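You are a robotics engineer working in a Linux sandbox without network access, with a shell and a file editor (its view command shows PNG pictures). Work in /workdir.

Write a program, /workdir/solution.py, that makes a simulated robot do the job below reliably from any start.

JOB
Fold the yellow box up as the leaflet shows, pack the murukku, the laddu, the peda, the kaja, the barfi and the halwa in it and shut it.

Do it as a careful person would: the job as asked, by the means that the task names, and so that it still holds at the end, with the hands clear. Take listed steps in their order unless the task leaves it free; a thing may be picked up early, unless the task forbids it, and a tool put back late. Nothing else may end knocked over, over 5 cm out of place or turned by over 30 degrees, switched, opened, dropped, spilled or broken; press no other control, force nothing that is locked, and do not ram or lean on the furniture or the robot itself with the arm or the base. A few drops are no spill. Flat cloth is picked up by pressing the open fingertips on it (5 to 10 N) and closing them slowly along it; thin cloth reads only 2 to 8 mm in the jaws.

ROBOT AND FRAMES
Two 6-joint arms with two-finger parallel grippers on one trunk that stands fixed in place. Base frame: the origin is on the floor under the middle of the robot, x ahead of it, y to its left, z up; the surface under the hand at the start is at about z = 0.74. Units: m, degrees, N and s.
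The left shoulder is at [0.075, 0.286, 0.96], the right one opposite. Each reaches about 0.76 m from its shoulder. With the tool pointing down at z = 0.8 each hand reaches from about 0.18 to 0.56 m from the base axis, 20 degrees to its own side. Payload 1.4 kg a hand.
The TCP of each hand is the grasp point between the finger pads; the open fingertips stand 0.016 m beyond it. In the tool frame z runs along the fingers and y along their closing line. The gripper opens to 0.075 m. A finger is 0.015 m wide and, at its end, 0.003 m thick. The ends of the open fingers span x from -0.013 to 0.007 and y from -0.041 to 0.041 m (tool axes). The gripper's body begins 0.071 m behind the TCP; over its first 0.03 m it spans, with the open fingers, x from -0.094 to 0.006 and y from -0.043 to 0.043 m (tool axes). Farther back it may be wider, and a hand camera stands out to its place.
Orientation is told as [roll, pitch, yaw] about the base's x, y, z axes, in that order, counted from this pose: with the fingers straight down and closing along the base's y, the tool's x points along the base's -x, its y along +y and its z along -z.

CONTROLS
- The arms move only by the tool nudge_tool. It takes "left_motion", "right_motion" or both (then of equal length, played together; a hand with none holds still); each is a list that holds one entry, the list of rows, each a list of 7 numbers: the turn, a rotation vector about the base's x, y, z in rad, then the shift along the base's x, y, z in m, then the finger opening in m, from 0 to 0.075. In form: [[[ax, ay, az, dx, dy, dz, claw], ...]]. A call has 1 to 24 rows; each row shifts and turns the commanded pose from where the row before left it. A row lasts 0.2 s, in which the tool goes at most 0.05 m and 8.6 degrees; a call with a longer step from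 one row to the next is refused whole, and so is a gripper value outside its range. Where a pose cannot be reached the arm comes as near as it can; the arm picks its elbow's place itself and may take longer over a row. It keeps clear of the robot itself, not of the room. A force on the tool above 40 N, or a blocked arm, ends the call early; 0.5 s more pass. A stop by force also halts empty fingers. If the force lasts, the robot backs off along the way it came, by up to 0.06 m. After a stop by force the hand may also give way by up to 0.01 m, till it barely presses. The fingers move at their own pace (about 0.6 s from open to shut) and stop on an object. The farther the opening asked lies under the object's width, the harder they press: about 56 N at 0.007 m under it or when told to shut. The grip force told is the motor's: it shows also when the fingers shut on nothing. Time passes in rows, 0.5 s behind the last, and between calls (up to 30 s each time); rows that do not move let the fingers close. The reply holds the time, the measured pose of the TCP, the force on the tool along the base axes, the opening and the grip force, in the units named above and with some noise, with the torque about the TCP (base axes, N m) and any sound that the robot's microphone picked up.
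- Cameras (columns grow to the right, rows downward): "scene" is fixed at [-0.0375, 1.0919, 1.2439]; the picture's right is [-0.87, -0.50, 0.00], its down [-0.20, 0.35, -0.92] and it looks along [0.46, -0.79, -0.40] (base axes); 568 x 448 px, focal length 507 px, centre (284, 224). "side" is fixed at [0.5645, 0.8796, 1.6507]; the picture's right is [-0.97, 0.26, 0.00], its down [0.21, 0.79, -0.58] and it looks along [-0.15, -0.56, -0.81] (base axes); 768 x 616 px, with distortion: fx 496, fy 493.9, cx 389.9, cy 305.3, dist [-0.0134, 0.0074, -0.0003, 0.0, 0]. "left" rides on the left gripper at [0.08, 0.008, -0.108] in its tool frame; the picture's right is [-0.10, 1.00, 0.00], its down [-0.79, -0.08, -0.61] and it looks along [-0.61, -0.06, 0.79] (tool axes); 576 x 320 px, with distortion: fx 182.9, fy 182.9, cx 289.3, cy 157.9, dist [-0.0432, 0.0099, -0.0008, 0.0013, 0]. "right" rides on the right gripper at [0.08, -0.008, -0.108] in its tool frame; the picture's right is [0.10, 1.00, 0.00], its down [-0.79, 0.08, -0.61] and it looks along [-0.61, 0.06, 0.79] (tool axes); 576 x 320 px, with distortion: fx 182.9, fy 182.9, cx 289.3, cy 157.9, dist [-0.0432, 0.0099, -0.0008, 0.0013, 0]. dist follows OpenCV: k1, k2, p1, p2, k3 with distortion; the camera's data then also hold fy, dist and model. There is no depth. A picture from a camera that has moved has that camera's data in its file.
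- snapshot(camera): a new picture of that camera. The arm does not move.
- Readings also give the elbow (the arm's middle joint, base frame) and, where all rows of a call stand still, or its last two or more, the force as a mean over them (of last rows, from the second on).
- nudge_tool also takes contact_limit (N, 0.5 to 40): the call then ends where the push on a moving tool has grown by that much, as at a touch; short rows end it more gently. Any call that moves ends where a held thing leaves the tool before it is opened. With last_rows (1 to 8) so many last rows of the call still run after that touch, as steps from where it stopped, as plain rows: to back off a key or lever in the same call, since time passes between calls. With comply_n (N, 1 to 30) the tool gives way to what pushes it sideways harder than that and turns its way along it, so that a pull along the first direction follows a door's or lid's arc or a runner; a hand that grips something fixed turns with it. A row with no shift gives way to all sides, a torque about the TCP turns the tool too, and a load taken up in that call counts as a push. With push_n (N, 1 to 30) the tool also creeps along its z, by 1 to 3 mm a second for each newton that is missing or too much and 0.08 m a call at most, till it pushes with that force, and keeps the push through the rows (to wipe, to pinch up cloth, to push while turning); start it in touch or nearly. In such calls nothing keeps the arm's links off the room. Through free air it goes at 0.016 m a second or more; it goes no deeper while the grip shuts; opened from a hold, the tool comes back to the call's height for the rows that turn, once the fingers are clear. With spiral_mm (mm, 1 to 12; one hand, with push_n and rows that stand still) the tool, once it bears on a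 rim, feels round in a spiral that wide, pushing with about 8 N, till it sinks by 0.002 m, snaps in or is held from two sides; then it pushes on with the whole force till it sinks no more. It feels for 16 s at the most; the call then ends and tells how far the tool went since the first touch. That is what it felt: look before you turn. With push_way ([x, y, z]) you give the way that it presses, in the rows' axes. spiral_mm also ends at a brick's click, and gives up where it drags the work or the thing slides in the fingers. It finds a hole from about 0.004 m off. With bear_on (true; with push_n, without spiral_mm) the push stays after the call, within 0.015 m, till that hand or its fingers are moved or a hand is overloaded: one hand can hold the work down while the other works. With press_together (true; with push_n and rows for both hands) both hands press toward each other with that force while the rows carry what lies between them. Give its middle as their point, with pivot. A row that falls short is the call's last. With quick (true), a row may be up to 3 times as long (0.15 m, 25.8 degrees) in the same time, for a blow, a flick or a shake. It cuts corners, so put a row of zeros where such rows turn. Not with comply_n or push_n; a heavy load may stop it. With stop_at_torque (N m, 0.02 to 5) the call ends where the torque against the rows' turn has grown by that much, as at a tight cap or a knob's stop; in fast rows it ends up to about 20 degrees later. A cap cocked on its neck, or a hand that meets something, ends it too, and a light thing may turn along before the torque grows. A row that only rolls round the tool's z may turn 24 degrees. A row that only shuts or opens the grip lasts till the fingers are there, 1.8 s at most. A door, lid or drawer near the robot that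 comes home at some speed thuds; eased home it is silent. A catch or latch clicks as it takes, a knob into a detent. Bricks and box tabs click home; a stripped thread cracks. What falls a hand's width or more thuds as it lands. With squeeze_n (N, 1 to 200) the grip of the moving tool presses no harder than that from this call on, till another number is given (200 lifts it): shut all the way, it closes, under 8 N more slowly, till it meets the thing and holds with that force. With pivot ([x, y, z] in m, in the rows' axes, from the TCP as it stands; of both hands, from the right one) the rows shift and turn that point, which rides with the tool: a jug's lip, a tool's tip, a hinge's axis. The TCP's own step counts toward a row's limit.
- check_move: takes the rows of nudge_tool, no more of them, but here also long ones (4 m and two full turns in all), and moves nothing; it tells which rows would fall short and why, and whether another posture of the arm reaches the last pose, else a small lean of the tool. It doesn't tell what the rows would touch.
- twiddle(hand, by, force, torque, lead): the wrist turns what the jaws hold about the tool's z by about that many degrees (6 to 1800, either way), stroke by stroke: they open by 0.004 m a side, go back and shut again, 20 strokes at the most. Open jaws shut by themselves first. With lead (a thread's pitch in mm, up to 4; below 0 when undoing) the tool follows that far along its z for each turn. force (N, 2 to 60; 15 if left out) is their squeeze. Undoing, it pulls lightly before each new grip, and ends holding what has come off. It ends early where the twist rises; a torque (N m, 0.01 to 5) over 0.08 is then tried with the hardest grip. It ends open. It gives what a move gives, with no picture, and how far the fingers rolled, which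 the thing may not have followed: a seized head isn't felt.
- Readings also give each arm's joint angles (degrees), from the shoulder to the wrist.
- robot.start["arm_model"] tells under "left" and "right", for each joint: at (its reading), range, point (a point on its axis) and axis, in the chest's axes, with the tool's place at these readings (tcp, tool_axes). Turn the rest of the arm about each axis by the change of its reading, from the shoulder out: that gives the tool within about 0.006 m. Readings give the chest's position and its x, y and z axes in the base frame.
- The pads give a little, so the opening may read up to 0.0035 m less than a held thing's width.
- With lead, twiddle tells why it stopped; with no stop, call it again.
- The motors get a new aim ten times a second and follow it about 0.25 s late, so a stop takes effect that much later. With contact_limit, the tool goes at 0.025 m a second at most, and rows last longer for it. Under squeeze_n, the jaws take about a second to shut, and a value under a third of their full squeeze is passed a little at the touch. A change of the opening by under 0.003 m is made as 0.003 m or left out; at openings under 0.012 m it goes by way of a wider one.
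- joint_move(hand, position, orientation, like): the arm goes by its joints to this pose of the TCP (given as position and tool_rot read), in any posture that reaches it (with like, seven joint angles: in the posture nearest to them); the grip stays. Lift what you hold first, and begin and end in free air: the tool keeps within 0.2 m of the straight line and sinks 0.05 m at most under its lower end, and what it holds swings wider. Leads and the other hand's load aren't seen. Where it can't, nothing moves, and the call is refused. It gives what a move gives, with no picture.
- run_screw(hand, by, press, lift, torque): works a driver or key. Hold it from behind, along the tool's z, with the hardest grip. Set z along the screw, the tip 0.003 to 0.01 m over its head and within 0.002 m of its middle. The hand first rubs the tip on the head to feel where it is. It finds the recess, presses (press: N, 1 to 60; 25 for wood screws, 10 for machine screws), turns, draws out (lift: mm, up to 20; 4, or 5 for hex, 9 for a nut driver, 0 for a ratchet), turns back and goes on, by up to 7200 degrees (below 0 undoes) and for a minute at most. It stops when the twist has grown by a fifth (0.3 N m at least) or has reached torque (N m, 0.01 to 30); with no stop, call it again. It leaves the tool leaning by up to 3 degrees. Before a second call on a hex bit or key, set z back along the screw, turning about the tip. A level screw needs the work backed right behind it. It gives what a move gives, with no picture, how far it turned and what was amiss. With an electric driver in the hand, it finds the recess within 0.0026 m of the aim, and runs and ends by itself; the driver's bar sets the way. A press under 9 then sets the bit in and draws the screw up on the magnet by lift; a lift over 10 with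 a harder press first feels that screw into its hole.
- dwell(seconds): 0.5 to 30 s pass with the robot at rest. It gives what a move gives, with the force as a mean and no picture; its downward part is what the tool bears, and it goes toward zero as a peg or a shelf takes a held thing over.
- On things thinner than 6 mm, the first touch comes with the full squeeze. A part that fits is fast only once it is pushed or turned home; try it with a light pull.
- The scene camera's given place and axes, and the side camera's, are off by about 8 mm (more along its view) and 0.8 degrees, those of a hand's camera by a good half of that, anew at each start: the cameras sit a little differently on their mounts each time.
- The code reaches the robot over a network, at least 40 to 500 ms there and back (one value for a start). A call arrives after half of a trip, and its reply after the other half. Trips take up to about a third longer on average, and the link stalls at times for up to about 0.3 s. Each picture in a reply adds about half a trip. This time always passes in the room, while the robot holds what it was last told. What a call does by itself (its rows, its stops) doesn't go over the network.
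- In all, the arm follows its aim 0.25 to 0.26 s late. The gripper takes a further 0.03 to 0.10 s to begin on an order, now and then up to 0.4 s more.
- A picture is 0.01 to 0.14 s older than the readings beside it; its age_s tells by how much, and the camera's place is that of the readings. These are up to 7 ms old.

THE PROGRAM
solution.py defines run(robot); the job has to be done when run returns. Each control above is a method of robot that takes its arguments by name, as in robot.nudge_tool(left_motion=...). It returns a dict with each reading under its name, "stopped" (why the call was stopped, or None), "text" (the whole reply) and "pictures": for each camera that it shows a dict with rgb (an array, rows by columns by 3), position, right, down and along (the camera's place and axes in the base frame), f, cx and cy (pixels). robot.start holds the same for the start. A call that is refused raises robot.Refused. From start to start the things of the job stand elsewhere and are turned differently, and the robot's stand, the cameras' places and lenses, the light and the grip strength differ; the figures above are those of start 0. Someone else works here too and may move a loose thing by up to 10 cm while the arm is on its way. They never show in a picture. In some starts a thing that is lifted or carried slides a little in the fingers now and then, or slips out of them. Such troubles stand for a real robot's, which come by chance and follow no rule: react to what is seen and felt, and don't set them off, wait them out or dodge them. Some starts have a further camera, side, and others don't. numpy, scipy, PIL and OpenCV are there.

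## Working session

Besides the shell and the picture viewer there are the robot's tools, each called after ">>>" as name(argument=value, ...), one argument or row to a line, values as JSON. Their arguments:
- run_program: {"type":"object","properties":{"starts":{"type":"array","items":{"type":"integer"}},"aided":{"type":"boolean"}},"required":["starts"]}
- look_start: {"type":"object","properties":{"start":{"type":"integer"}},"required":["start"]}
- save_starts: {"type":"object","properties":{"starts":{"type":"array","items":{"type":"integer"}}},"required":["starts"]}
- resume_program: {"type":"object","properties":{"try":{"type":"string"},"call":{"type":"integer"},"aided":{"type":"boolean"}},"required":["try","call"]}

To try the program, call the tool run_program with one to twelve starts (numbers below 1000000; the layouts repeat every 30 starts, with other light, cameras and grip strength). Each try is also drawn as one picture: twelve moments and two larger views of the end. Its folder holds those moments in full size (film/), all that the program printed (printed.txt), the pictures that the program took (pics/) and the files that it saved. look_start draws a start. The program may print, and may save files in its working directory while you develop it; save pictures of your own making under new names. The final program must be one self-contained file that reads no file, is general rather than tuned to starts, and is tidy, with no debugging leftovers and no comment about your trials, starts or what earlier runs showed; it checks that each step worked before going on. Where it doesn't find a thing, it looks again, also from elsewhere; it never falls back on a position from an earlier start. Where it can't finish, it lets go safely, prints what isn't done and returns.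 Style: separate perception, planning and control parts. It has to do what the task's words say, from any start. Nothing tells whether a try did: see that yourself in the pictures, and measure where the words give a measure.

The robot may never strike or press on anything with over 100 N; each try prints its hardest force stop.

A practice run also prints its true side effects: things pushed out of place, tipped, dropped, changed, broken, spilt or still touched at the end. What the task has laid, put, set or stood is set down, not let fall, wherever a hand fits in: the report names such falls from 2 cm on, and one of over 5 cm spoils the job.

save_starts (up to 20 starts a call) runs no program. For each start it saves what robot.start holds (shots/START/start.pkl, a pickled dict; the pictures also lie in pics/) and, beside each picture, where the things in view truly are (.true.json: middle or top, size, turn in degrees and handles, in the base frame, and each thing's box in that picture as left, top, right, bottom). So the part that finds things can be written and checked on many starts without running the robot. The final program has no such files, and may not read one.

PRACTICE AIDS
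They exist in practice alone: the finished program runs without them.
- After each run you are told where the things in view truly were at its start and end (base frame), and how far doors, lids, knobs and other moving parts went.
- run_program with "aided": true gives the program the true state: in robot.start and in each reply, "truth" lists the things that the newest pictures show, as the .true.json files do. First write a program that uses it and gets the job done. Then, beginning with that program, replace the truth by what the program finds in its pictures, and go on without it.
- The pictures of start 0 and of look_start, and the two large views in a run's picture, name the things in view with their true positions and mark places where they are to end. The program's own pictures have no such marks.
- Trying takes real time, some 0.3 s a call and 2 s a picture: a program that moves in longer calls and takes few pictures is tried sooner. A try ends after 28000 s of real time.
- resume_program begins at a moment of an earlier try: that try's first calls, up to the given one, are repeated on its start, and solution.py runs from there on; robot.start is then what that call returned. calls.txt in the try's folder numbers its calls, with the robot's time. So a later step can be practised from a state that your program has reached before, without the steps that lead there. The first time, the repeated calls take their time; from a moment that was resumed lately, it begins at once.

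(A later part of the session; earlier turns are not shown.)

View /workdir/runs/064_start9/film.png

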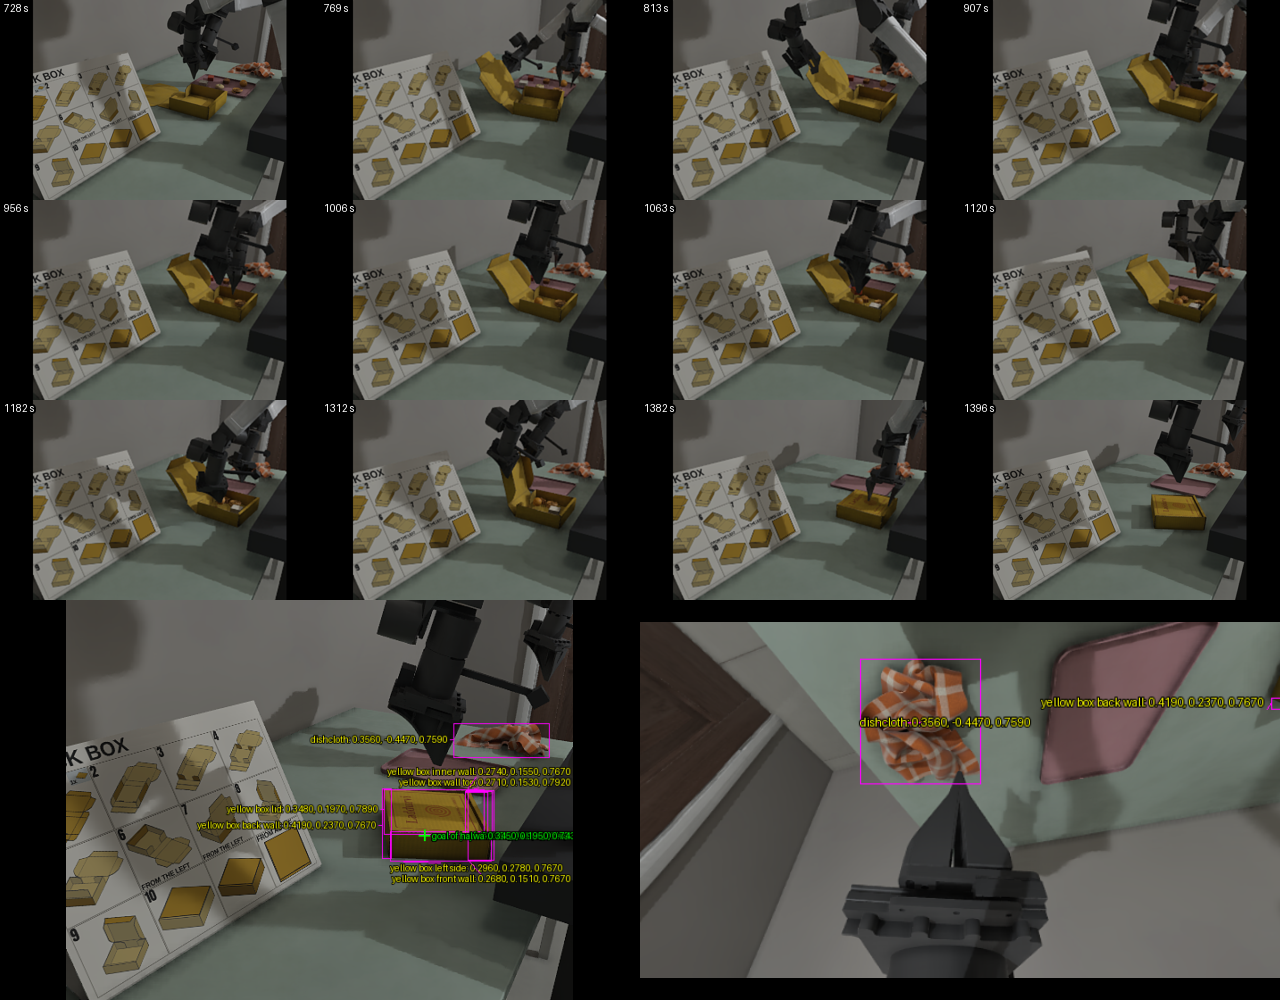

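```bash
cd /workdir && cat src/e_job.py
```

```text
# ======================================================================== the job

# Wishes for the left hand's view (the right one mirrors it): lean ahead, lean to the left, yaw and distance.
CALIBRATION = [(5, -10, -40, 0.3), (0, 0, -85, 0.24), (25, -25, -30, 0.26), (30, 0, 20, 0.3),
               (5, -25, 60, 0.25), (0, 0, 10, 0.34), (0, 15, -20, 0.22), (15, -5, -55, 0.21)]
OUTLOOKS = [(10, -12, -45, 0.28), (0, -5, -20, 0.33), (10, -25, -75, 0.3)]
# The poses that the box should have before it's worked on differ in how far ahead it lies.
NEAREST, NEAR, MIDDLE, FAR = 0.34, 0.365, 0.42, 0.445


def spread(spans):
    """A doubt: all the ways in which some hinges may stand, each within its span of angles."""
    return dict(zip(spans, grid(*(np.arange(*span) for span in spans.values()))))


def about(box, names, span, step):
    return spread({name: (box.angles[name] - span, box.angles[name] + span + 1.0, step) for name in names})


class Job:
    """Takes the steps in their order, looks after each and repeats what did not work."""

    def __init__(self, rig):
        self.rig, self.planner = rig, Planner(rig.hands)
        self.box = self.tray = None
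        self.doubts = []                    # how hinges may have changed since the last look
        self.loose, self.packed = {}, {}    # poses of sweets, in the base frame and in the box's
        self.bends = {}                     # how far hinges have been overbent
        self.wary = True

    def steps(self):
        """For each step: its name, what does it, and the least angles that show it done."""
        steps = [("raise the " + name, functools.partial(self.raise_side, name), {name: 88.5}) for name in ("right side", "left side")]
        for name in ("right front ear", "left front ear", "right back ear", "left back ear"):
            steps.append(("fold the " + name, functools.partial(self.fold_ear, name), {name: 83.0}))
        return steps + [
            ("roll the front wall over", self.close_front, {"front wall": 84.0, "inner wall": 85.0}),
            ("raise the back wall", self.lift_lid, {"back wall": 28.0, "lid": 9.0}),
            ("fold the wings", self.crease_wings, {"left wing": 42.0, "right wing": 42.0}),
            ("fold the tuck flap", self.crease_tuck, {"tuck flap": 50.0}),
            ("pack the sweets", self.pack, None),
            ("shut the lid", self.shut, {"back wall": 84.0, "lid": 86.0, "tuck flap": 84.0})]

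    def reached(self, goal, slack=0.0):
        return all(self.box.angles[name] > least - slack for name, least in goal.items())

    def achieve(self, act, goal):
        if goal is None:
            return act()
        for slack in (0.0, 0.0, 1.0, 3.0, 4.0, 5.0, 5.0):
            if self.reached(goal, slack):
                return
            self.attempt(act)
            self.look()
        if not self.reached(goal, 5.0):
            raise Failure("it did not work, though tried again and again")

    def attempt(self, act):
        """Tells whether the act ran through. If it didn't, the next plans are varied."""
        try:
            act()
            done = True
        except Failure as failure:
            print("Trying again:", failure)
            self.rig.retreat()
            done = False
        for hand in self.rig.hands:
            hand.variety = 0.0 if done else min(hand.variety + 0.25, 1.0)
        return done

    # ---- looking

    def take_views(self, targets, wish):
        for hand in self.rig.hands:
            hand.grip = 0.0
        self.rig.bring(self.planner.views(self.box, targets, wish), self.planner.blocks(self.box))
        return self.rig.views()

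    def survey(self):
        """Find the blank, the tray and the leaflet, and calibrate the arms."""
        views, self.box = self.rig.views(self.rig.robot.start), Box(shift(0.4, 0.1, TABLE_Z))
        for yaw in (10.0, -15.0, 30.0):
            for hand in self.rig.hands:
                hand.grip = 0.0
            self.rig.bring({hand: shift(0.32, 0.08 + 0.16 * hand.side, 0.96) @ leaning(5.0, 0.0, yaw) for hand in self.rig.hands}, [])
            views += self.rig.views()
            self.box = find_blank(views, self.box)[0]
            self.planner.furnish(leaflet=find_leaflet(views, self.box))
            views = []
            for wish in CALIBRATION:
                with contextlib.suppress(Failure):
                    views += self.take_views(apply(self.box.pose, [(0.0, 0.08, 0.0), (0.0, -0.1, 0.0)]), wish)
            (self.box, share), self.tray = find_blank(views, self.box), find_tray(views)
            note('survey', len(views), round(share, 2), np.round(find_leaflet(views, self.box), 2).tolist())  # DEV
            if len(views) >= 10 and share > 0.85 and self.tray is not None:
                return self.planner.furnish(self.tray, find_leaflet(views, self.box))
            views = []
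        raise Failure("the blank and the tray were not found")

    def look(self):
        """Find the box anew, with the angles of the hinges that are in doubt."""
        points = self.box.edges(Box.moved_by([name for doubt in self.doubts for name in doubt] or ["floor"]))[0]
        target = (self.box.pose[:3, 3] + points.mean(0)) / 2
        for *wish, distance in OUTLOOKS:
            with contextlib.suppress(Failure):
                views = self.take_views([target, target], (*wish, distance))
                found = find_box(views, self.box, self.doubts)
                found = self.judge(views, found)  # DEV
                if found:
                    tray = find_tray(views)
                    self.box, self.doubts, self.tray = found, [], self.tray if tray is None else tray
                    return self.planner.furnish(self.tray)
        raise Failure("the box was not found")

    def look_for_sweets(self):
        """Find every sweet that isn't known to be in the box, and check on those that are."""
        found = {}
        middle = (self.box.pose + self.tray)[:3, 3] / 2
        for targets, wish in (([self.box.pose[:3, 3], self.tray[:3, 3]], (0, 0, 0, 0.27)),
                              ([self.box.pose[:3, 3], self.tray[:3, 3]], (10, 0, -30, 0.33)),
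                              ([self.box.pose[:3, 3], middle], (0, -10, -60, 0.3)), ([middle, self.tray[:3, 3]], (10, 0, 20, 0.33))):
            with contextlib.suppress(Failure):
                for view in self.take_views(targets, wish):
                    for name, fit in find_sweets(view, self.tray, self.sweets()).items():
                        found[name] = min(fit, found.get(name, fit), key=lambda fit: fit[0])
            self.judge_sweets(found)  # DEV
            if all(name in found or name in self.packed for name in SWEETS):
                break
        self.loose = {}
        for name, (_, pose) in found.items():
            self.packed[name] = inverse(self.box.pose) @ pose
            if (np.abs(self.packed[name][:2, 3]) > (0.086, 0.096)).any():
                self.loose[name] = pose
                del self.packed[name]

    def sweets(self):
        return self.loose | {name: self.box.pose @ pose for name, pose in self.packed.items()}

    def check_box(self, views):
        """Make sure that the box has not been moved, unless it has just been looked for because of that."""
        self.wary = not (self.wary and box_has_moved(views, self.box))
        self.judge_glance(views)  # DEV
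        if not self.wary:
            raise Failure("the box is not where it was")

    # ---- getting ready

    def approach(self, goals, grips=(0.0, 0.0)):
        for hand, grip in zip(goals, grips):
            hand.grip = grip
        self.rig.bring({hand: hand.parked() for hand in self.rig.hands} | goals, self.planner.blocks(self.box))
        self.check_box([self.rig.view(hand) for hand in goals])

    def hover(self, plan, height=0.06):
        self.approach({hand: shift(z=height) @ path[0] for hand, path in plan.items()})

    def move_box(self, target):
        """Carry the box by its sides once the ears brace them; until then, slide it."""
        if min(self.box.angles[name] for name in Box.PANELS if "ear" in name) > 50.0:
            plan = self.planner.carry(self.box, target)
            self.hover(plan, 0.04)
            self.doubts = [spread({name + " side": (76, 104, 3)}) for name in HANDS]
            carry(self.rig, self.box, target, plan)
        else:
            plan = self.planner.slide(self.box, target)
            self.hover(plan)
            slide(self.rig, self.box, target, plan)
        self.box = self.box.at(target)

    def station(self, x, planning, *details, reluctance=1.8):
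        """Have the box lie about this far ahead, at a pose for which the step can be planned, and give that plan."""
        for moves in range(1, 5):
            pose, plan = first_plan(self.planner.places(self.box, x, reluctance * moves), lambda pose: planning(self.box.at(pose), *details))
            if pose is self.box.pose:
                return plan
            self.move_box(pose)
            self.look()
        raise Failure("the box does not come to lie where the hands have room")

    def overbend(self, name, first, rest):
        """How far to bend a hinge for it to come to this rest, going by where it came to rest the last time."""
        short = rest - self.box.angles[name]
        self.bends[name] = min(self.bends.get(name, first) + (short < 25.0) * np.clip(short / 0.6, 0.0, 10.0), first + 16.0)
        return self.bends[name]

    # ---- the steps

    def raise_side(self, name):
        plan = self.station(NEAR, self.planner.raise_side, name)
        self.hover(plan, 0.06 + 0.04 * (self.box.angles[name] > 30.0))
        ears = [name.replace("side", end) for end in ("front ear", "back ear")]
        bend = self.overbend(name, 156.0, 92.0)
        box, self.box = self.box, self.box.folded({name: 92.0})
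        self.doubts = [spread({name: (0, 110, 3)})] + [spread({ear: (-52, 20, 4)}) for ear in ears]
        raise_side(self.rig, box, name, bend, plan)

    def fold_ear(self, name):
        last = self.overbend(name, 160.0, 89.0)
        plan = self.station(MIDDLE if "front" in name else NEAR, self.planner.fold_ear, name, last)
        self.hover(plan)
        box, self.box = self.box, self.box.folded({name: sprung(last)})
        self.doubts = [spread({Box.PARENT[name]: (66, 112, 3)}), spread({name: (-50, 130, 3)})]
        fold_ear(self.rig, box, name, last, plan)

    def close_front(self):
        if self.box.angles["front wall"] < 12.0:
            plan = self.station(FAR, self.planner.tip_over)
            self.approach({hand: path[0] @ shift(z=-0.06) for hand, path in plan.items()}, [0.034])
            self.box = self.box.folded({"front wall": 21.0})
            self.doubts = [spread({"front wall": (0, 50, 2)})] + [spread({name + " side": (70, 104, 3)}) for name in HANDS]
            tip_over(self.rig, plan)
            self.look()
        if not self.reached({"front wall": 12.0}):
            raise Failure("the front wall still lies flat")
        if not self.reached({"left side": 89.0, "right side": 89.0}):
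            self.move_box(self.box.pose)
            self.look()
        plan = self.station(FAR, self.planner.roll_front)
        self.hover(plan)
        self.doubts = [spread({"front wall": (0, 92, 5), "wall top": (0, 80, 15), "inner wall": (0, 105, 20)})]
        if roll_front(self.rig, self.box, plan):
            self.box = self.box.folded(LATCHED)
            self.doubts = [spread({name + " back ear": (60, 110, 3)}) for name in HANDS]

    def lift_lid(self):
        for name in ("right back ear", "left back ear"):
            if not self.reached({name: 80.0}):
                self.fold_ear(name)
                self.look()
        target, plan = first_plan(self.planner.places(self.box, NEAR, 0.0), functools.partial(self.planner.lift_lid, self.box))
        _, helper = plan
        self.approach({helper: plan[helper][0] @ shift(z=-0.06)}, [0.04])
        box, self.box = self.box.at(target), self.box.at(target).folded({"back wall": 40.0, "lid": 17.0})
        self.doubts = [spread({"back wall": (0, 70, 3), "lid": (0, 40, 5)})]
        lift_lid(self.rig, box, plan, self.planner.blocks(box.at(tilted(target, 17.0))))

    def crease_wings(self):
        plan = self.station(NEAREST, self.planner.crease_wings)
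        self.approach({hand: path[0] for hand, path in plan.items()}, [BITE[0], BITE[0]])
        self.box = self.box.folded({"left wing": 56.0, "right wing": 56.0})
        self.doubts = [about(self.box, ("back wall", "lid"), 9, 3)] + [spread({name + " wing": (0, 100, 5)}) for name in HANDS]
        bite(self.rig, plan)

    def crease_tuck(self):
        plan = self.station(NEAREST, self.planner.crease_tuck, reluctance=3.0)
        self.approach({hand: path[0] for hand, path in plan.items()}, [BITE[0], 0.04])
        self.box = self.box.folded({"tuck flap": 65.0})
        self.doubts = [about(self.box, ("back wall", "lid"), 9, 3), spread({"tuck flap": (0, 110, 5)})]
        crease_tuck(self.rig, plan)

    def pack(self):
        self.look_for_sweets()
        for _ in range(3 * len(SWEETS)):
            if self.loose and not (self.attempt(self.pack_next) and self.loose):
                self.look()
                self.look_for_sweets()
        if len(self.packed) < len(SWEETS):
            raise Failure("not in the box: " + ", ".join(name for name in SWEETS if name not in self.packed))

    def pack_next(self):
        rig, name = self.rig, next(name for name in SWEETS if name in self.loose)
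        (hand, path), = self.station(NEAREST, self.planner.pack, self.loose, self.packed, reluctance=4.0).items()
        hand.grip = min(SWEETS[name][0] + 0.026, WIDE)
        rig.bring({rig.other(hand): rig.other(hand).parked(), hand: path[0]}, self.planner.blocks(self.box))
        found = find_sweets(rig.view(hand), self.tray, self.sweets())
        self.judge_sweets({n: found[n] for n in found if n == name})  # DEV
        take = correction(name, self.loose[name], found.get(name)) @ path[:3]
        pick(rig, hand, take)
        try:
            rig.bring({hand: path[3]}, self.planner.blocks(self.box) + [Block(self.box.pose, [-0.1, -0.11, 0.0], [0.1, 0.11, 0.056])], GENTLE)
            self.check_box([rig.view(hand)])
        except Failure:
            if hand.holding():
                rig.bring({hand: take[0]}, self.planner.blocks(self.box), GENTLE)
                put(rig, hand, take)
            raise
        if not hand.holding():
            raise Failure(f"the {name} is not in the fingers")
        put(rig, hand, path[3:])
        self.packed[name] = inverse(self.box.pose) @ path[5] @ inverse(path[2]) @ self.loose.pop(name)

    def shut(self):
        lowered = {"back wall": 80.0, "lid": 55.0}
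        wings = [spread({name + " wing": (50, 92, 5)}) for name in HANDS]
        if not self.reached(lowered):
            plan = self.station(NEAREST, self.planner.lower_lid, reluctance=3.0)
            self.hover(plan, 0.04)
            box, self.box = self.box, self.box.folded({"back wall": 89.0, "lid": 68.0, "left wing": 89.0, "right wing": 89.0})
            self.doubts = [spread({"back wall": (30, 92, 4), "lid": (12, 90, 5)})] + wings
            lower_lid(self.rig, box, plan)
            self.look()
        if self.reached(lowered):
            plan = self.station(NEAREST, self.planner.tuck_in, reluctance=4.0)
            (worker, path), (helper, stops) = plan.items()
            self.approach({worker: path[0], helper: shift(z=0.06) @ stops[0]}, [0.036, 0.0])
            self.box = self.box.folded({"lid": 90.0, "tuck flap": 90.0})
            self.doubts = [spread({"back wall": (89, 70, -3), "lid": (91, 40, -3)}), spread({"tuck flap": (90, 45, -10)})]
            tuck_in(self.rig, self.box, plan)


def run(robot):
    job = Job(Rig(robot))
    steps = [("find the things", job.survey, None)] + job.steps()
    for number, (_, act, goal) in enumerate(steps):
        try:
            job.achieve(act, goal)
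        except (Failure, robot.Refused) as failure:
            print(f"Not done: {', '.join(task for task, _, _ in steps[number:])} ({failure}).")
            job.rig.retreat()
            break
    else:
        print("The box is folded, packed and shut.")
    with contextlib.suppress(Failure):
        job.rig.bring({hand: hand.parked() for hand in job.rig.hands}, job.planner.blocks(job.box))
```

```bash
cd /workdir && cat src/d_control.py
```

```text
# ======================================================================== control

FIRM, GENTLE = 45.0, 3.5    # N with which the jaws squeeze card and sweets


class Hand:
    """One arm: turns wanted true poses into rows of nudge_tool, making up for the joints' friction."""

    def __init__(self, name, start):
        chest = shift(*start["chest position"])
        chest[:3, :3] = Rotation.from_matrix(np.array(start["chest axes"], float).T).as_matrix()
        self.name, self.side = name, side_of(name)
        self.arm = Arm(start["arm_model"][name], chest)
        self.way = np.zeros(6)                                     # the way each joint last turned
        self.run = np.zeros(6)                                     # and how far it has come that way
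        self.lags = []                                             # drag terms and lags seen in free air
        self.touches = [0.0]                                       # by how much the fingertips stood lower than thought
        self.variety = 0.0                                         # how much chance counts in its plans; grows with failures
        self.read(start)
        self.arm.eye = inverse(self.arm.chain(self.q)[0]) @ told_pose(start["pictures"][name])
        self.grip = float(np.clip(self.opening, 0.0, WIDE))
        self.restart()

    def restart(self):
        """Take the measured pose as the commanded one, as the robot does after a stop."""
        self.adrift = True
        self.aim = self.command = self.q                           # joint angles last wanted and commanded
        self.push = np.zeros(3)                                    # force last wanted
        self.sent = self.arm.chain(self.q)[0] @ shift(z=-TIP)      # pose last commanded
        self.rows = []

    def read(self, reply):
        tcp = shift(*reply[self.name + "_position"])
        tcp[:3, :3] = Rotation.from_euler("xyz", reply[self.name + "_tool_rot"], degrees=True).as_matrix()
        self.q = self.arm.angles(tcp @ DOWN @ shift(z=TIP))
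        self.opening, self.joints = reply[self.name + "_grip_width"], reply[self.name + "_joint angles"]
        self.force = np.array(reply[self.name + "_force"], float)

    def pose(self):
        """Where the fingertips are, with the links bent by what the motors' lag says they push."""
        lag = self.command - self.q
        band = [self.arm.drag_terms(self.q, np.full(6, way), self.push) @ self.arm.drag for way in (-1.0, 1.0)]
        torques = Arm.STIFFNESS * np.radians(lag - np.clip(lag, *band))
        return self.arm.pose(self.q - Arm.SAG * torques, self.way)

    def learn_drag(self):
        """After a move in free air, refit the friction to how far the joints trail."""
        terms = self.arm.drag_terms(self.q, self.way, self.push)
        self.lags += list(np.c_[terms, self.command - self.q - terms @ Arm.DRAG_MEAN][np.abs(self.run) > 2.0])
        if self.lags:
            terms, lags = np.array(self.lags)[:, :-1] * Arm.DRAG_SPREAD, np.clip(np.array(self.lags)[:, -1], -2.0, 2.0)
            self.arm.drag = Arm.DRAG_MEAN + Arm.DRAG_SPREAD * np.linalg.solve(terms.T @ terms + 0.1 * np.eye(13), terms.T @ lags)

    def learn_height(self, pose):
        """While the fingertips stand on something, at this pose's height, correct the height of the arm but not of its camera."""
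        before = np.median(self.touches)
        self.touches += [np.clip(before + self.tip()[2] - pose[2, 3], -0.006, 0.006)] * 2
        self.arm.errors = self.arm.errors - (np.median(self.touches) - before) * np.isin(np.arange(17), (8, 13))
        note('touch', self.name[0], round(self.touches[-1] * 1000, 1), 'tilt', round(np.degrees(np.arccos(-pose[2, 2]))))  # DEV

    def tip(self):
        return self.pose()[:3, 3]

    def holding(self):
        return self.grip == 0.0 and self.opening > 0.002

    def goal(self):
        return self.arm.pose(self.aim)

    def postures(self):
        return Postures(self.arm, self.aim, self.grip, self.push)

    def add_row(self, q, push):
        """Queue the row that takes the joints to q while the fingertips push with that force."""
        self.way = np.clip(self.way + (q - self.aim + 0.2 * self.arm.give(q, push - self.push)) / 0.06, -1.0, 1.0)
        self.run = np.where(self.run * self.way >= np.abs(self.run), self.run, 0.0) + q - self.aim
        self.command = np.clip(q + self.arm.drag_terms(q, self.way, push) @ self.arm.drag + self.arm.give(q, push),
                               self.arm.limits[:, 0] + 1.2, self.arm.limits[:, 1] - 1.2)
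        tcp = self.arm.chain(self.command)[0] @ shift(z=-TIP)
        self.rows.append([*np.radians(turn_between(self.sent, tcp)), *(tcp - self.sent)[:3, 3], self.grip])
        self.aim, self.sent, self.push = q, tcp, push

    def to(self, pose=None, grip=None, force=np.zeros(3), step=0.03, rows=1):
        """Queue a straight move to a pose, during which the push changes evenly to the one given."""
        poses = between(self.goal(), self.goal() if pose is None else pose, step)
        path = np.vstack([self.aim, self.aim if pose is None else self.arm.solve(poses)]).clip(*self.arm.limits.T)
        before, opening, count = self.push, self.grip, max(rows, len(poses))
        for part in np.arange(1, count + 1) / count:
            if grip is not None:
                self.grip = float(grip if pose is None else opening * (1.0 - part) + grip * part)
            q = np.array([np.interp(part, np.linspace(0.0, 1.0, len(path)), angles) for angles in path.T])
            self.add_row(q, before + (force - before) * part)
        return self

    def rise(self, height):
        return self.to(shift(z=height) @ self.goal(), step=0.015)

    def back_off(self):
        return self.to(self.goal() @ shift(z=-0.06), step=0.015)

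    def parked(self):
        return shift(0.29, 0.38 * self.side, 0.95) @ leaning(15.0, 0.0, 20.0 * self.side)

    def swing(self, way):
        """Queue a move by the joints through these postures."""
        for q in way:
            count = max(np.abs(q - self.aim).max() / 7.0, norm((self.arm.pose(q) - self.goal())[:3, 3]) / 0.035)
            for step in np.linspace(self.aim, q, int(np.ceil(count - 0.01)) + 1)[1:]:
                self.add_row(step, np.zeros(3))
        return self


class Rig:
    """The robot: both hands and their cameras."""

    def __init__(self, robot):
        self.robot = robot
        self.hands = [Hand(name, robot.start) for name in HANDS]

    def other(self, hand):
        return self.hands[hand is self.hands[0]]

    def view(self, hand, reply=None):
        picture = (reply or self.robot.snapshot(camera=hand.name))["pictures"][hand.name]
        return View(picture, hand.arm, hand.way, hand.opening, self.other(hand).postures().true)

    def views(self, reply=None):
        return [self.view(hand, reply) for hand in self.hands]

    def play(self, rest=1, squeeze=FIRM):
        """Run the queued rows of one or both hands together, followed by some rows at rest. Gives what was heard."""
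        moving, heard = [hand for hand in self.hands if hand.rows], ""
        count = max(len(hand.rows) for hand in moving) + rest
        table = np.array([hand.rows + [[0.0] * 6 + [hand.grip]] * (count - len(hand.rows)) for hand in moving])
        splits = np.ceil(np.maximum(norm(table[..., :3]) / 0.148, norm(table[..., 3:6]) / 0.049).max(0) + 1e-9)
        table[..., :6] /= splits[:, None]
        table = np.repeat(table, splits.astype(int), axis=1)
        for first in range(0, table.shape[1], 24):
            motions = {hand.name + "_motion": [part[first:first + 24].tolist()] for hand, part in zip(moving, table)}
            reply = self.robot.nudge_tool(**motions, squeeze_n=squeeze)
            heard += str(reply.get("heard") or "")
            for hand in self.hands:
                hand.rows = []
                hand.read(reply)
            short = [key for key in reply if "out of reach" in key]
            if reply["stopped"] or short:
                settled = self.robot.dwell(seconds=1.0)
                for hand in self.hands:
                    hand.read(settled)
                    if reply["stopped"] or hand.name in str(short) or first + 24 < table.shape[1]:
                        hand.restart()
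                raise Failure(f"the move was stopped: {reply['stopped'] or reply[short[0]]}")
        return heard

    def anchor(self, hand):
        """Rows are steps from the commanded pose, so after a stop that pose has to be set anew."""
        orientation = Rotation.from_matrix((hand.sent @ DOWN)[:3, :3]).as_euler("xyz", degrees=True)
        with contextlib.suppress(self.robot.Refused):
            reply = self.robot.joint_move(hand=hand.name, position=hand.sent[:3, 3].tolist(), orientation=orientation.tolist(), like=hand.joints)
            note('anchor', hand.name, reply['text'][:100].replace('\n', ' '))  # DEV
            hand.read(reply)
            hand.adrift = bool(reply["stopped"])

    def bring(self, goals, blocks, squeeze=FIRM):
        """Take the hands through free air to their poses."""
        for hand in self.hands:
            if hand.adrift:
                self.anchor(hand)
        for ways in plan_moves(self.hands, goals, blocks):
            for hand, way in ways.items():
                hand.swing(way).to(rows=1 if abs(hand.grip - hand.opening) < 0.005 else max(1, 5 - len(hand.rows)))
            self.play(0, squeeze)
            for hand in ways:
                hand.learn_drag()

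    def retreat(self):
        """Stop pushing, let go and draw the hands back from the work."""
        for _ in range(3):
            for hand in self.hands:
                hand.to(hand.pose(), rows=2)
                if hand.opening > 0.001:
                    hand.to(grip=np.clip(hand.opening + 0.02, 0.055, WIDE), rows=4)
                if hand.tip()[2] < TABLE_Z + 0.2:
                    hand.back_off()
            with contextlib.suppress(Failure):
                self.play()
                return


def follow(rig, hand, stroke, push, most, step):
    """Push a flap along a stroke, feeling out the force that it takes. Gives the index that was reached."""
    points = stroke.poses[:, :3, 3]
    along = np.r_[0.0, np.cumsum(norm(np.diff(points, axis=0)))]
    reached = aim = stalls = 0
    for _ in range(int(3 * along[-1] / step) + 6):
        if along[reached] > along[-1] - 0.003 or stalls > 1:
            break
        aim = np.clip(np.searchsorted(along, along[reached] + step), aim, len(points) - 1)
        hand.to(stroke.poses[aim], stroke.grips[aim], stroke.forces[aim] + push * stroke.ways[aim], rows=3)
        rig.tag = f'{aim}/{len(points) - 1} t{push:.1f}'  # DEV
        rig.play()
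        off = norm(points - hand.tip())
        if off.min() > 0.025:
            break
        stalls = stalls + (push >= most) if along[off.argmin()] < along[reached] + 0.002 else 0
        reached = off.argmin()
        push = np.clip(push + 130.0 * (along[aim] - along[reached]), 0.0, most)
    return reached


def bent_to(box, name, hand):
    """The angle of a flap on whose outer face the shut fingers press."""
    corners = apply(inverse(box.frame(name, 0.0)) @ hand.pose(), [(x, y, 0.0) for x in (-0.006, 0.006) for y in (-0.004, 0.004)])
    return (bearing(corners[:, 0], corners[:, 2]) + np.degrees(CARD / 2 / norm(corners[:, ::2]))).max()


def stand(rig, poses):
    """Set shut fingers down on the card or the table."""
    for hand, pose in poses.items():
        hand.to(shift(z=0.012) @ pose, rows=3).to(pose, rows=4).to(force=-7.0 * Z, rows=4)
    rig.play()
    for hand, pose in poses.items():
        hand.learn_height(pose)


def hold_down(rig, helper, pose):
    stand(rig, {helper: pose})
    helper.to(pose, force=-HOLD * Z, rows=3)
    rig.play(0)


def let_go(rig, helper):
    helper.to(force=-5.0 * Z, rows=2).to(rows=2).rise(0.06)
    rig.play()


def slide(rig, box, target, plan):
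    stand(rig, {hand: first for hand, (first, _) in plan.items()})
    for (hand, (first, last)), move in itertools.product(plan.items(), between(box.pose, target, 0.008, 2.0) @ inverse(box.pose)):
        hand.to(move @ first, force=2.6 * unit((last - first)[:3, 3]) - 7.0 * Z)
    for _ in range(4):
        rig.play()
        short = {hand: (last[:3, 3] - hand.tip()) * [1, 1, 0] for hand, (_, last) in plan.items()}
        if max(map(norm, short.values())) < 0.005:
            break
        for hand in plan:
            hand.to(force=hand.push + 150.0 * short[hand], rows=3)
    else:
        rig.play()
    for hand in plan:
        hand.to(force=-7.0 * Z, rows=3).to(rows=2).rise(0.07)
    rig.play()


def carry(rig, box, target, plan):
    """Squeeze the sides upright between both hands and move the box along the table."""
    for hand, (aside, touch, _, _) in plan.items():
        squeeze = 3.5 * unit((touch - aside)[:3, 3])
        hand.to(aside, step=0.015).to(touch, rows=4).to(force=squeeze, rows=3)
        for move in between(box.pose, target, 0.012, 3.0) @ inverse(box.pose):
            hand.to(move @ touch, force=squeeze)
    rig.play()
    for hand, (_, _, touch, aside) in plan.items():
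        hand.to(touch, rows=3).to(aside, rows=3).rise(0.05)
    rig.play()


def crease_side(rig, box, name, hand, stroke, bend):
    """Press a side that leans far over down to this angle."""
    for push in np.arange(7.0, 24.0, 1.2):
        if bent_to(box, name, hand) > bend or hand.force[2] > 21.0:
            break
        hand.to(stroke.poses[-1], force=push * stroke.ways[-1], rows=2)
        rig.tag = f'{bent_to(box, name, hand):.0f} crease {push:.1f}'  # DEV
        rig.play()
    note('bent', round(bent_to(box, name, hand)), 'for', round(bend))  # DEV


def raise_side(rig, box, name, bend, plan):
    """Ratchet a side up by its edge, then bend it so far over that it springs back to upright."""
    (worker, path), (helper, (hold,)) = plan.items()
    stand(rig, {worker: path[0], helper: hold})
    level = shift(z=np.clip(worker.tip()[2] - path[0, 2, 3], -0.003, 0.003))
    box, path = box.at(level @ box.pose), level @ path
    out, first = box.frame(name, 0.0)[:3, 0], max(0.0, box.angles[name] - 2.0)
    for _ in range(6):
        last = 32.0 + 2.6 * first if first < 17.0 else 125.0 if first < 55.0 else 150.0
        poses, _, forces, _ = stroke = side_stroke(box, name, path[3 if first < 4.0 else -1], first, last)
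        seat, *rocks = path[1:4] if first < 4.0 else poses[:1]
        down = -np.interp(first, (12.0, 20.0), (5.0, 0.0)) * Z
        worker.to(shift(*(0.006 * out)) @ seat, force=down, step=0.008, rows=3).to(seat, force=down, rows=3)
        helper.to(hold, force=-PIN * Z, rows=len(worker.rows)).to(force=forces[0] * [-0.65, -0.65, 0.0] - PIN * Z, rows=6)
        worker.to(force=forces[0] + down, rows=6)
        if rocks: rig.play()  # DEV
        for pose in rocks:
            worker.to(force=forces[0] + down / 2, rows=2).to(pose, force=worker.push, rows=8)
            rig.play()  # DEV
        worker.to(force=worker.push)  # DEV
        rig.play()
        reached = follow(rig, worker, stroke, *((5.0, 9.0, 0.01) if last < 90.0 else (5.0, 7.0, 0.014)))
        if first + reached > 128.0:
            crease_side(rig, box, name, worker, stroke, bend)
        for k in range(reached, max(0, int(80.0 - first)), -14):
            worker.to(poses[k])
        worker.to(placed(poses[0], [*(poses[0, :2, 3] + 0.016 * out[:2]), max(worker.goal()[2, 3], worker.tip()[2])]), rows=5)
        helper.to(force=-HOLD * Z, rows=4)
        rig.play()
        if not first + 3.0 < sprung(first + reached) < 69.0:
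            break
        first = sprung(first + reached)
    worker.rise(0.04)
    let_go(rig, helper)


def fold_ear(rig, box, name, last, plan):
    (worker, path), (helper, (hold,)) = plan.items()
    hold_down(rig, helper, hold)
    worker.to(path[0], step=0.012)
    reached = follow(rig, worker, ear_stroke(box, name, path[0], last), 1.5, 4.0, 0.022)
    for k in np.linspace(reached, max(0, reached - 20), 5).astype(int):
        worker.to(path[k])
    worker.rise(0.065)
    rig.play()
    let_go(rig, helper)


def tip_over(rig, plan):
    (hand, path), = plan.items()
    hand.to(path[0], step=0.012).to(rows=1).to(grip=0.0, rows=5).to(force=-6.0 * Z, rows=2)
    for pose in path[1:]:
        hand.to(pose, force=-6.0 * Z, rows=2)
    rig.play(squeeze=25.0)
    for pose in path[-2::-1]:
        hand.to(pose, force=-4.0 * Z)
    hand.to(rows=3).to(grip=0.034, rows=3).back_off()
    rig.play(squeeze=25.0)


def roll_front(rig, box, plan):
    """Raise the front wall by its free edge, roll that over the ears and pinch it home. Tells whether it clicked."""
    (worker, path), (helper, (hold,)) = plan.items()
    depth = min(0.108 * np.sin(np.radians(box.angles["front wall"])), 0.016)
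    poses, _, forces, grips = stroke = front_stroke(box, path[0], front_keys(box), depth)
    aside = shift(*(-0.012 * box.pose[:3, 0])) @ poses[0]
    hold_down(rig, helper, hold)
    worker.to(aside, grips[0], step=0.01).to(rows=1).to(poses[0], force=forces[0] / 2, rows=2).to(force=forces[0], rows=3)
    helper.to(force=forces[0] * [-0.4, -0.4, 0.0] - HOLD * Z, rows=len(worker.rows))
    rig.play()
    reached = follow(rig, worker, stroke, 2.0, 4.5, 0.015)
    latched = reached > len(poses) - 25 and pinch_home(rig, box, worker)
    if reached > len(poses) - 25:
        worker.to(grip=0.06, rows=4).rise(0.07)
    else:
        for k in range(reached, -1, -15):
            worker.to(poses[k], grips[k])
        worker.to(aside).rise(0.04)
    helper.to(force=-HOLD * Z, rows=4)
    rig.play()
    let_go(rig, helper)
    return latched


def pinch_home(rig, box, hand):
    """Squeeze the two walls together and rock them, which lifts the tabs over the floor into their slots."""
    upright = inverse(box.pose) @ hand.goal()

    def at(u, lean):
        return box.pose @ placed(turn(-Y, lean) @ upright, [u, upright[1, 3], 0.011])

    hand.to(at(-0.077, 0.0), 0.03, -4.0 * Z, rows=4).to(force=-4.0 * Z, rows=2).to(at(-0.081, 0.0), 0.0, -2.0 * Z, rows=5)
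    heard = rig.play(3, 16.0)
    for ahead, squeeze in ((8.0, 50.0), (12.0, 60.0)):
        for u, lean, force in ((-0.081, ahead, 30.0), (-0.083, 0.0, squeeze), (-0.083, -6.0, squeeze)):
            hand.to(at(u, lean), rows=5)
            heard += rig.play(2, force)
        if heard.count("click") > 1:
            break
    hand.to(at(-0.083, 0.0), rows=2).to(grip=0.016, rows=3)
    return heard.count("click") > 1


def lift_lid(rig, box, plan, blocks):
    """Draw the box to its pose, tilt it, put a finger under a wing and swing the lid up with the back wall."""
    (worker, path), (helper, (pinch, flat, raised)) = plan.items()
    helper.to(pinch, step=0.012).to(rows=1).to(grip=0.0, rows=6).to(flat, step=0.015).to(raised, rows=5)
    rig.play()
    rig.bring({worker: path[0]}, blocks)
    worker.to(path[1], step=0.012)
    rig.play()
    helper.to(tilted(box.pose, -3.0) @ inverse(box.pose) @ flat, force=-3.0 * Z, rows=6)
    rig.play()
    stroke = lid_stroke(box, path[1], worker.side, np.arange(23.0, 133.5))
    for k in range(follow(rig, worker, stroke, 2.5, 4.0, 0.045), 10, -8):
        worker.to(stroke.poses[k])
    worker.back_off()
    rig.play()
    helper.to(flat, rows=4).to(grip=0.04, rows=3).back_off()
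    rig.play()


def bite(rig, plan):
    for part in (range(1, 2), range(2, 4), range(4, 8), range(8, 12)):
        for (hand, path), k in itertools.product(plan.items(), part):
            hand.to(path[k], BITE[k], rows=4)
        rig.play(2, 35.0)


def crease_tuck(rig, plan):
    (worker, path), (helper, (_, pinch)) = plan.items()
    helper.to(pinch, step=0.012).to(rows=1).to(grip=0.0, rows=6)
    rig.play()
    bite(rig, {worker: path})
    helper.to(grip=0.04, rows=3).back_off()
    rig.play()


def pick(rig, hand, path):
    above, near, take = path
    hand.to(near).to(take, step=0.008).to(rows=1).to(grip=0.0, rows=2)
    rig.play(squeeze=GENTLE)
    hand.to(above, step=0.015)
    rig.play(squeeze=GENTLE)


def put(rig, hand, path):
    above, near, place = path
    hand.to(near, step=0.018).to(shift(z=-0.001) @ place, step=0.008)
    rig.play(squeeze=GENTLE)
    hand.to(grip=min(hand.opening + 0.012, WIDE), rows=2).to(above, step=0.015)
    rig.play(squeeze=GENTLE)


def lower_lid(rig, box, plan):
    """Squeeze the wings in between two fingertips and swing the lid down until they stick inside the sides."""
    strokes, squeeze = {hand: wing_stroke(box, hand.side, 0.0, 0.0)[0] for hand in plan}, 5.5
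    for part in ([0, 1], [2], [3], [3], [4, 5, 6, 7], [8, 9, 10], [11, 12, 13], [14, 15], [16, 17, 18]):
        for (hand, path), k in itertools.product(plan.items(), part):
            hand.to(path[k], force=strokes[hand].forces[k] + squeeze * strokes[hand].ways[k], rows=3)
        rig.tag = f'{part[-1]} s{squeeze:.1f}'  # DEV
        rig.play()
        if part[-1] > 2:
            short = sum(strokes[hand].ways[-1] @ (path[part[-1], :3, 3] - hand.tip()) for hand, path in plan.items())
            squeeze = np.clip(squeeze + 120.0 * short, 3.0, 9.0)
    for hand, path in plan.items():
        hand.to(rows=4).to(shift(*(-0.025 * strokes[hand].ways[-1])) @ path[-1], rows=3).rise(0.05)
    rig.play()


def tuck_in(rig, box, plan):
    (worker, path), (helper, (behind, stop)) = plan.items()
    helper.to(behind, step=0.015).to(stop, rows=3)
    rig.play()
    for pose, (*_, push, press) in zip(path[1:], TUCK[1:]):
        worker.to(pose, force=push * box.pose[:3, 0] - press * Z, rows=3)
        helper.to(force=-0.8 * push * box.pose[:3, 0], rows=3)
        rig.play()
    for press in (10.0, HOLD):
        worker.to(force=-press * Z, rows=3)
        helper.to(force=-0.2 * press * box.pose[:3, 0], rows=3)
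        rig.play()
    helper.to(rows=2).to(behind, rows=2).rise(0.06)
    worker.to(force=-HOLD * Z, rows=3).to(rows=3).rise(0.06)
    rig.play()
```

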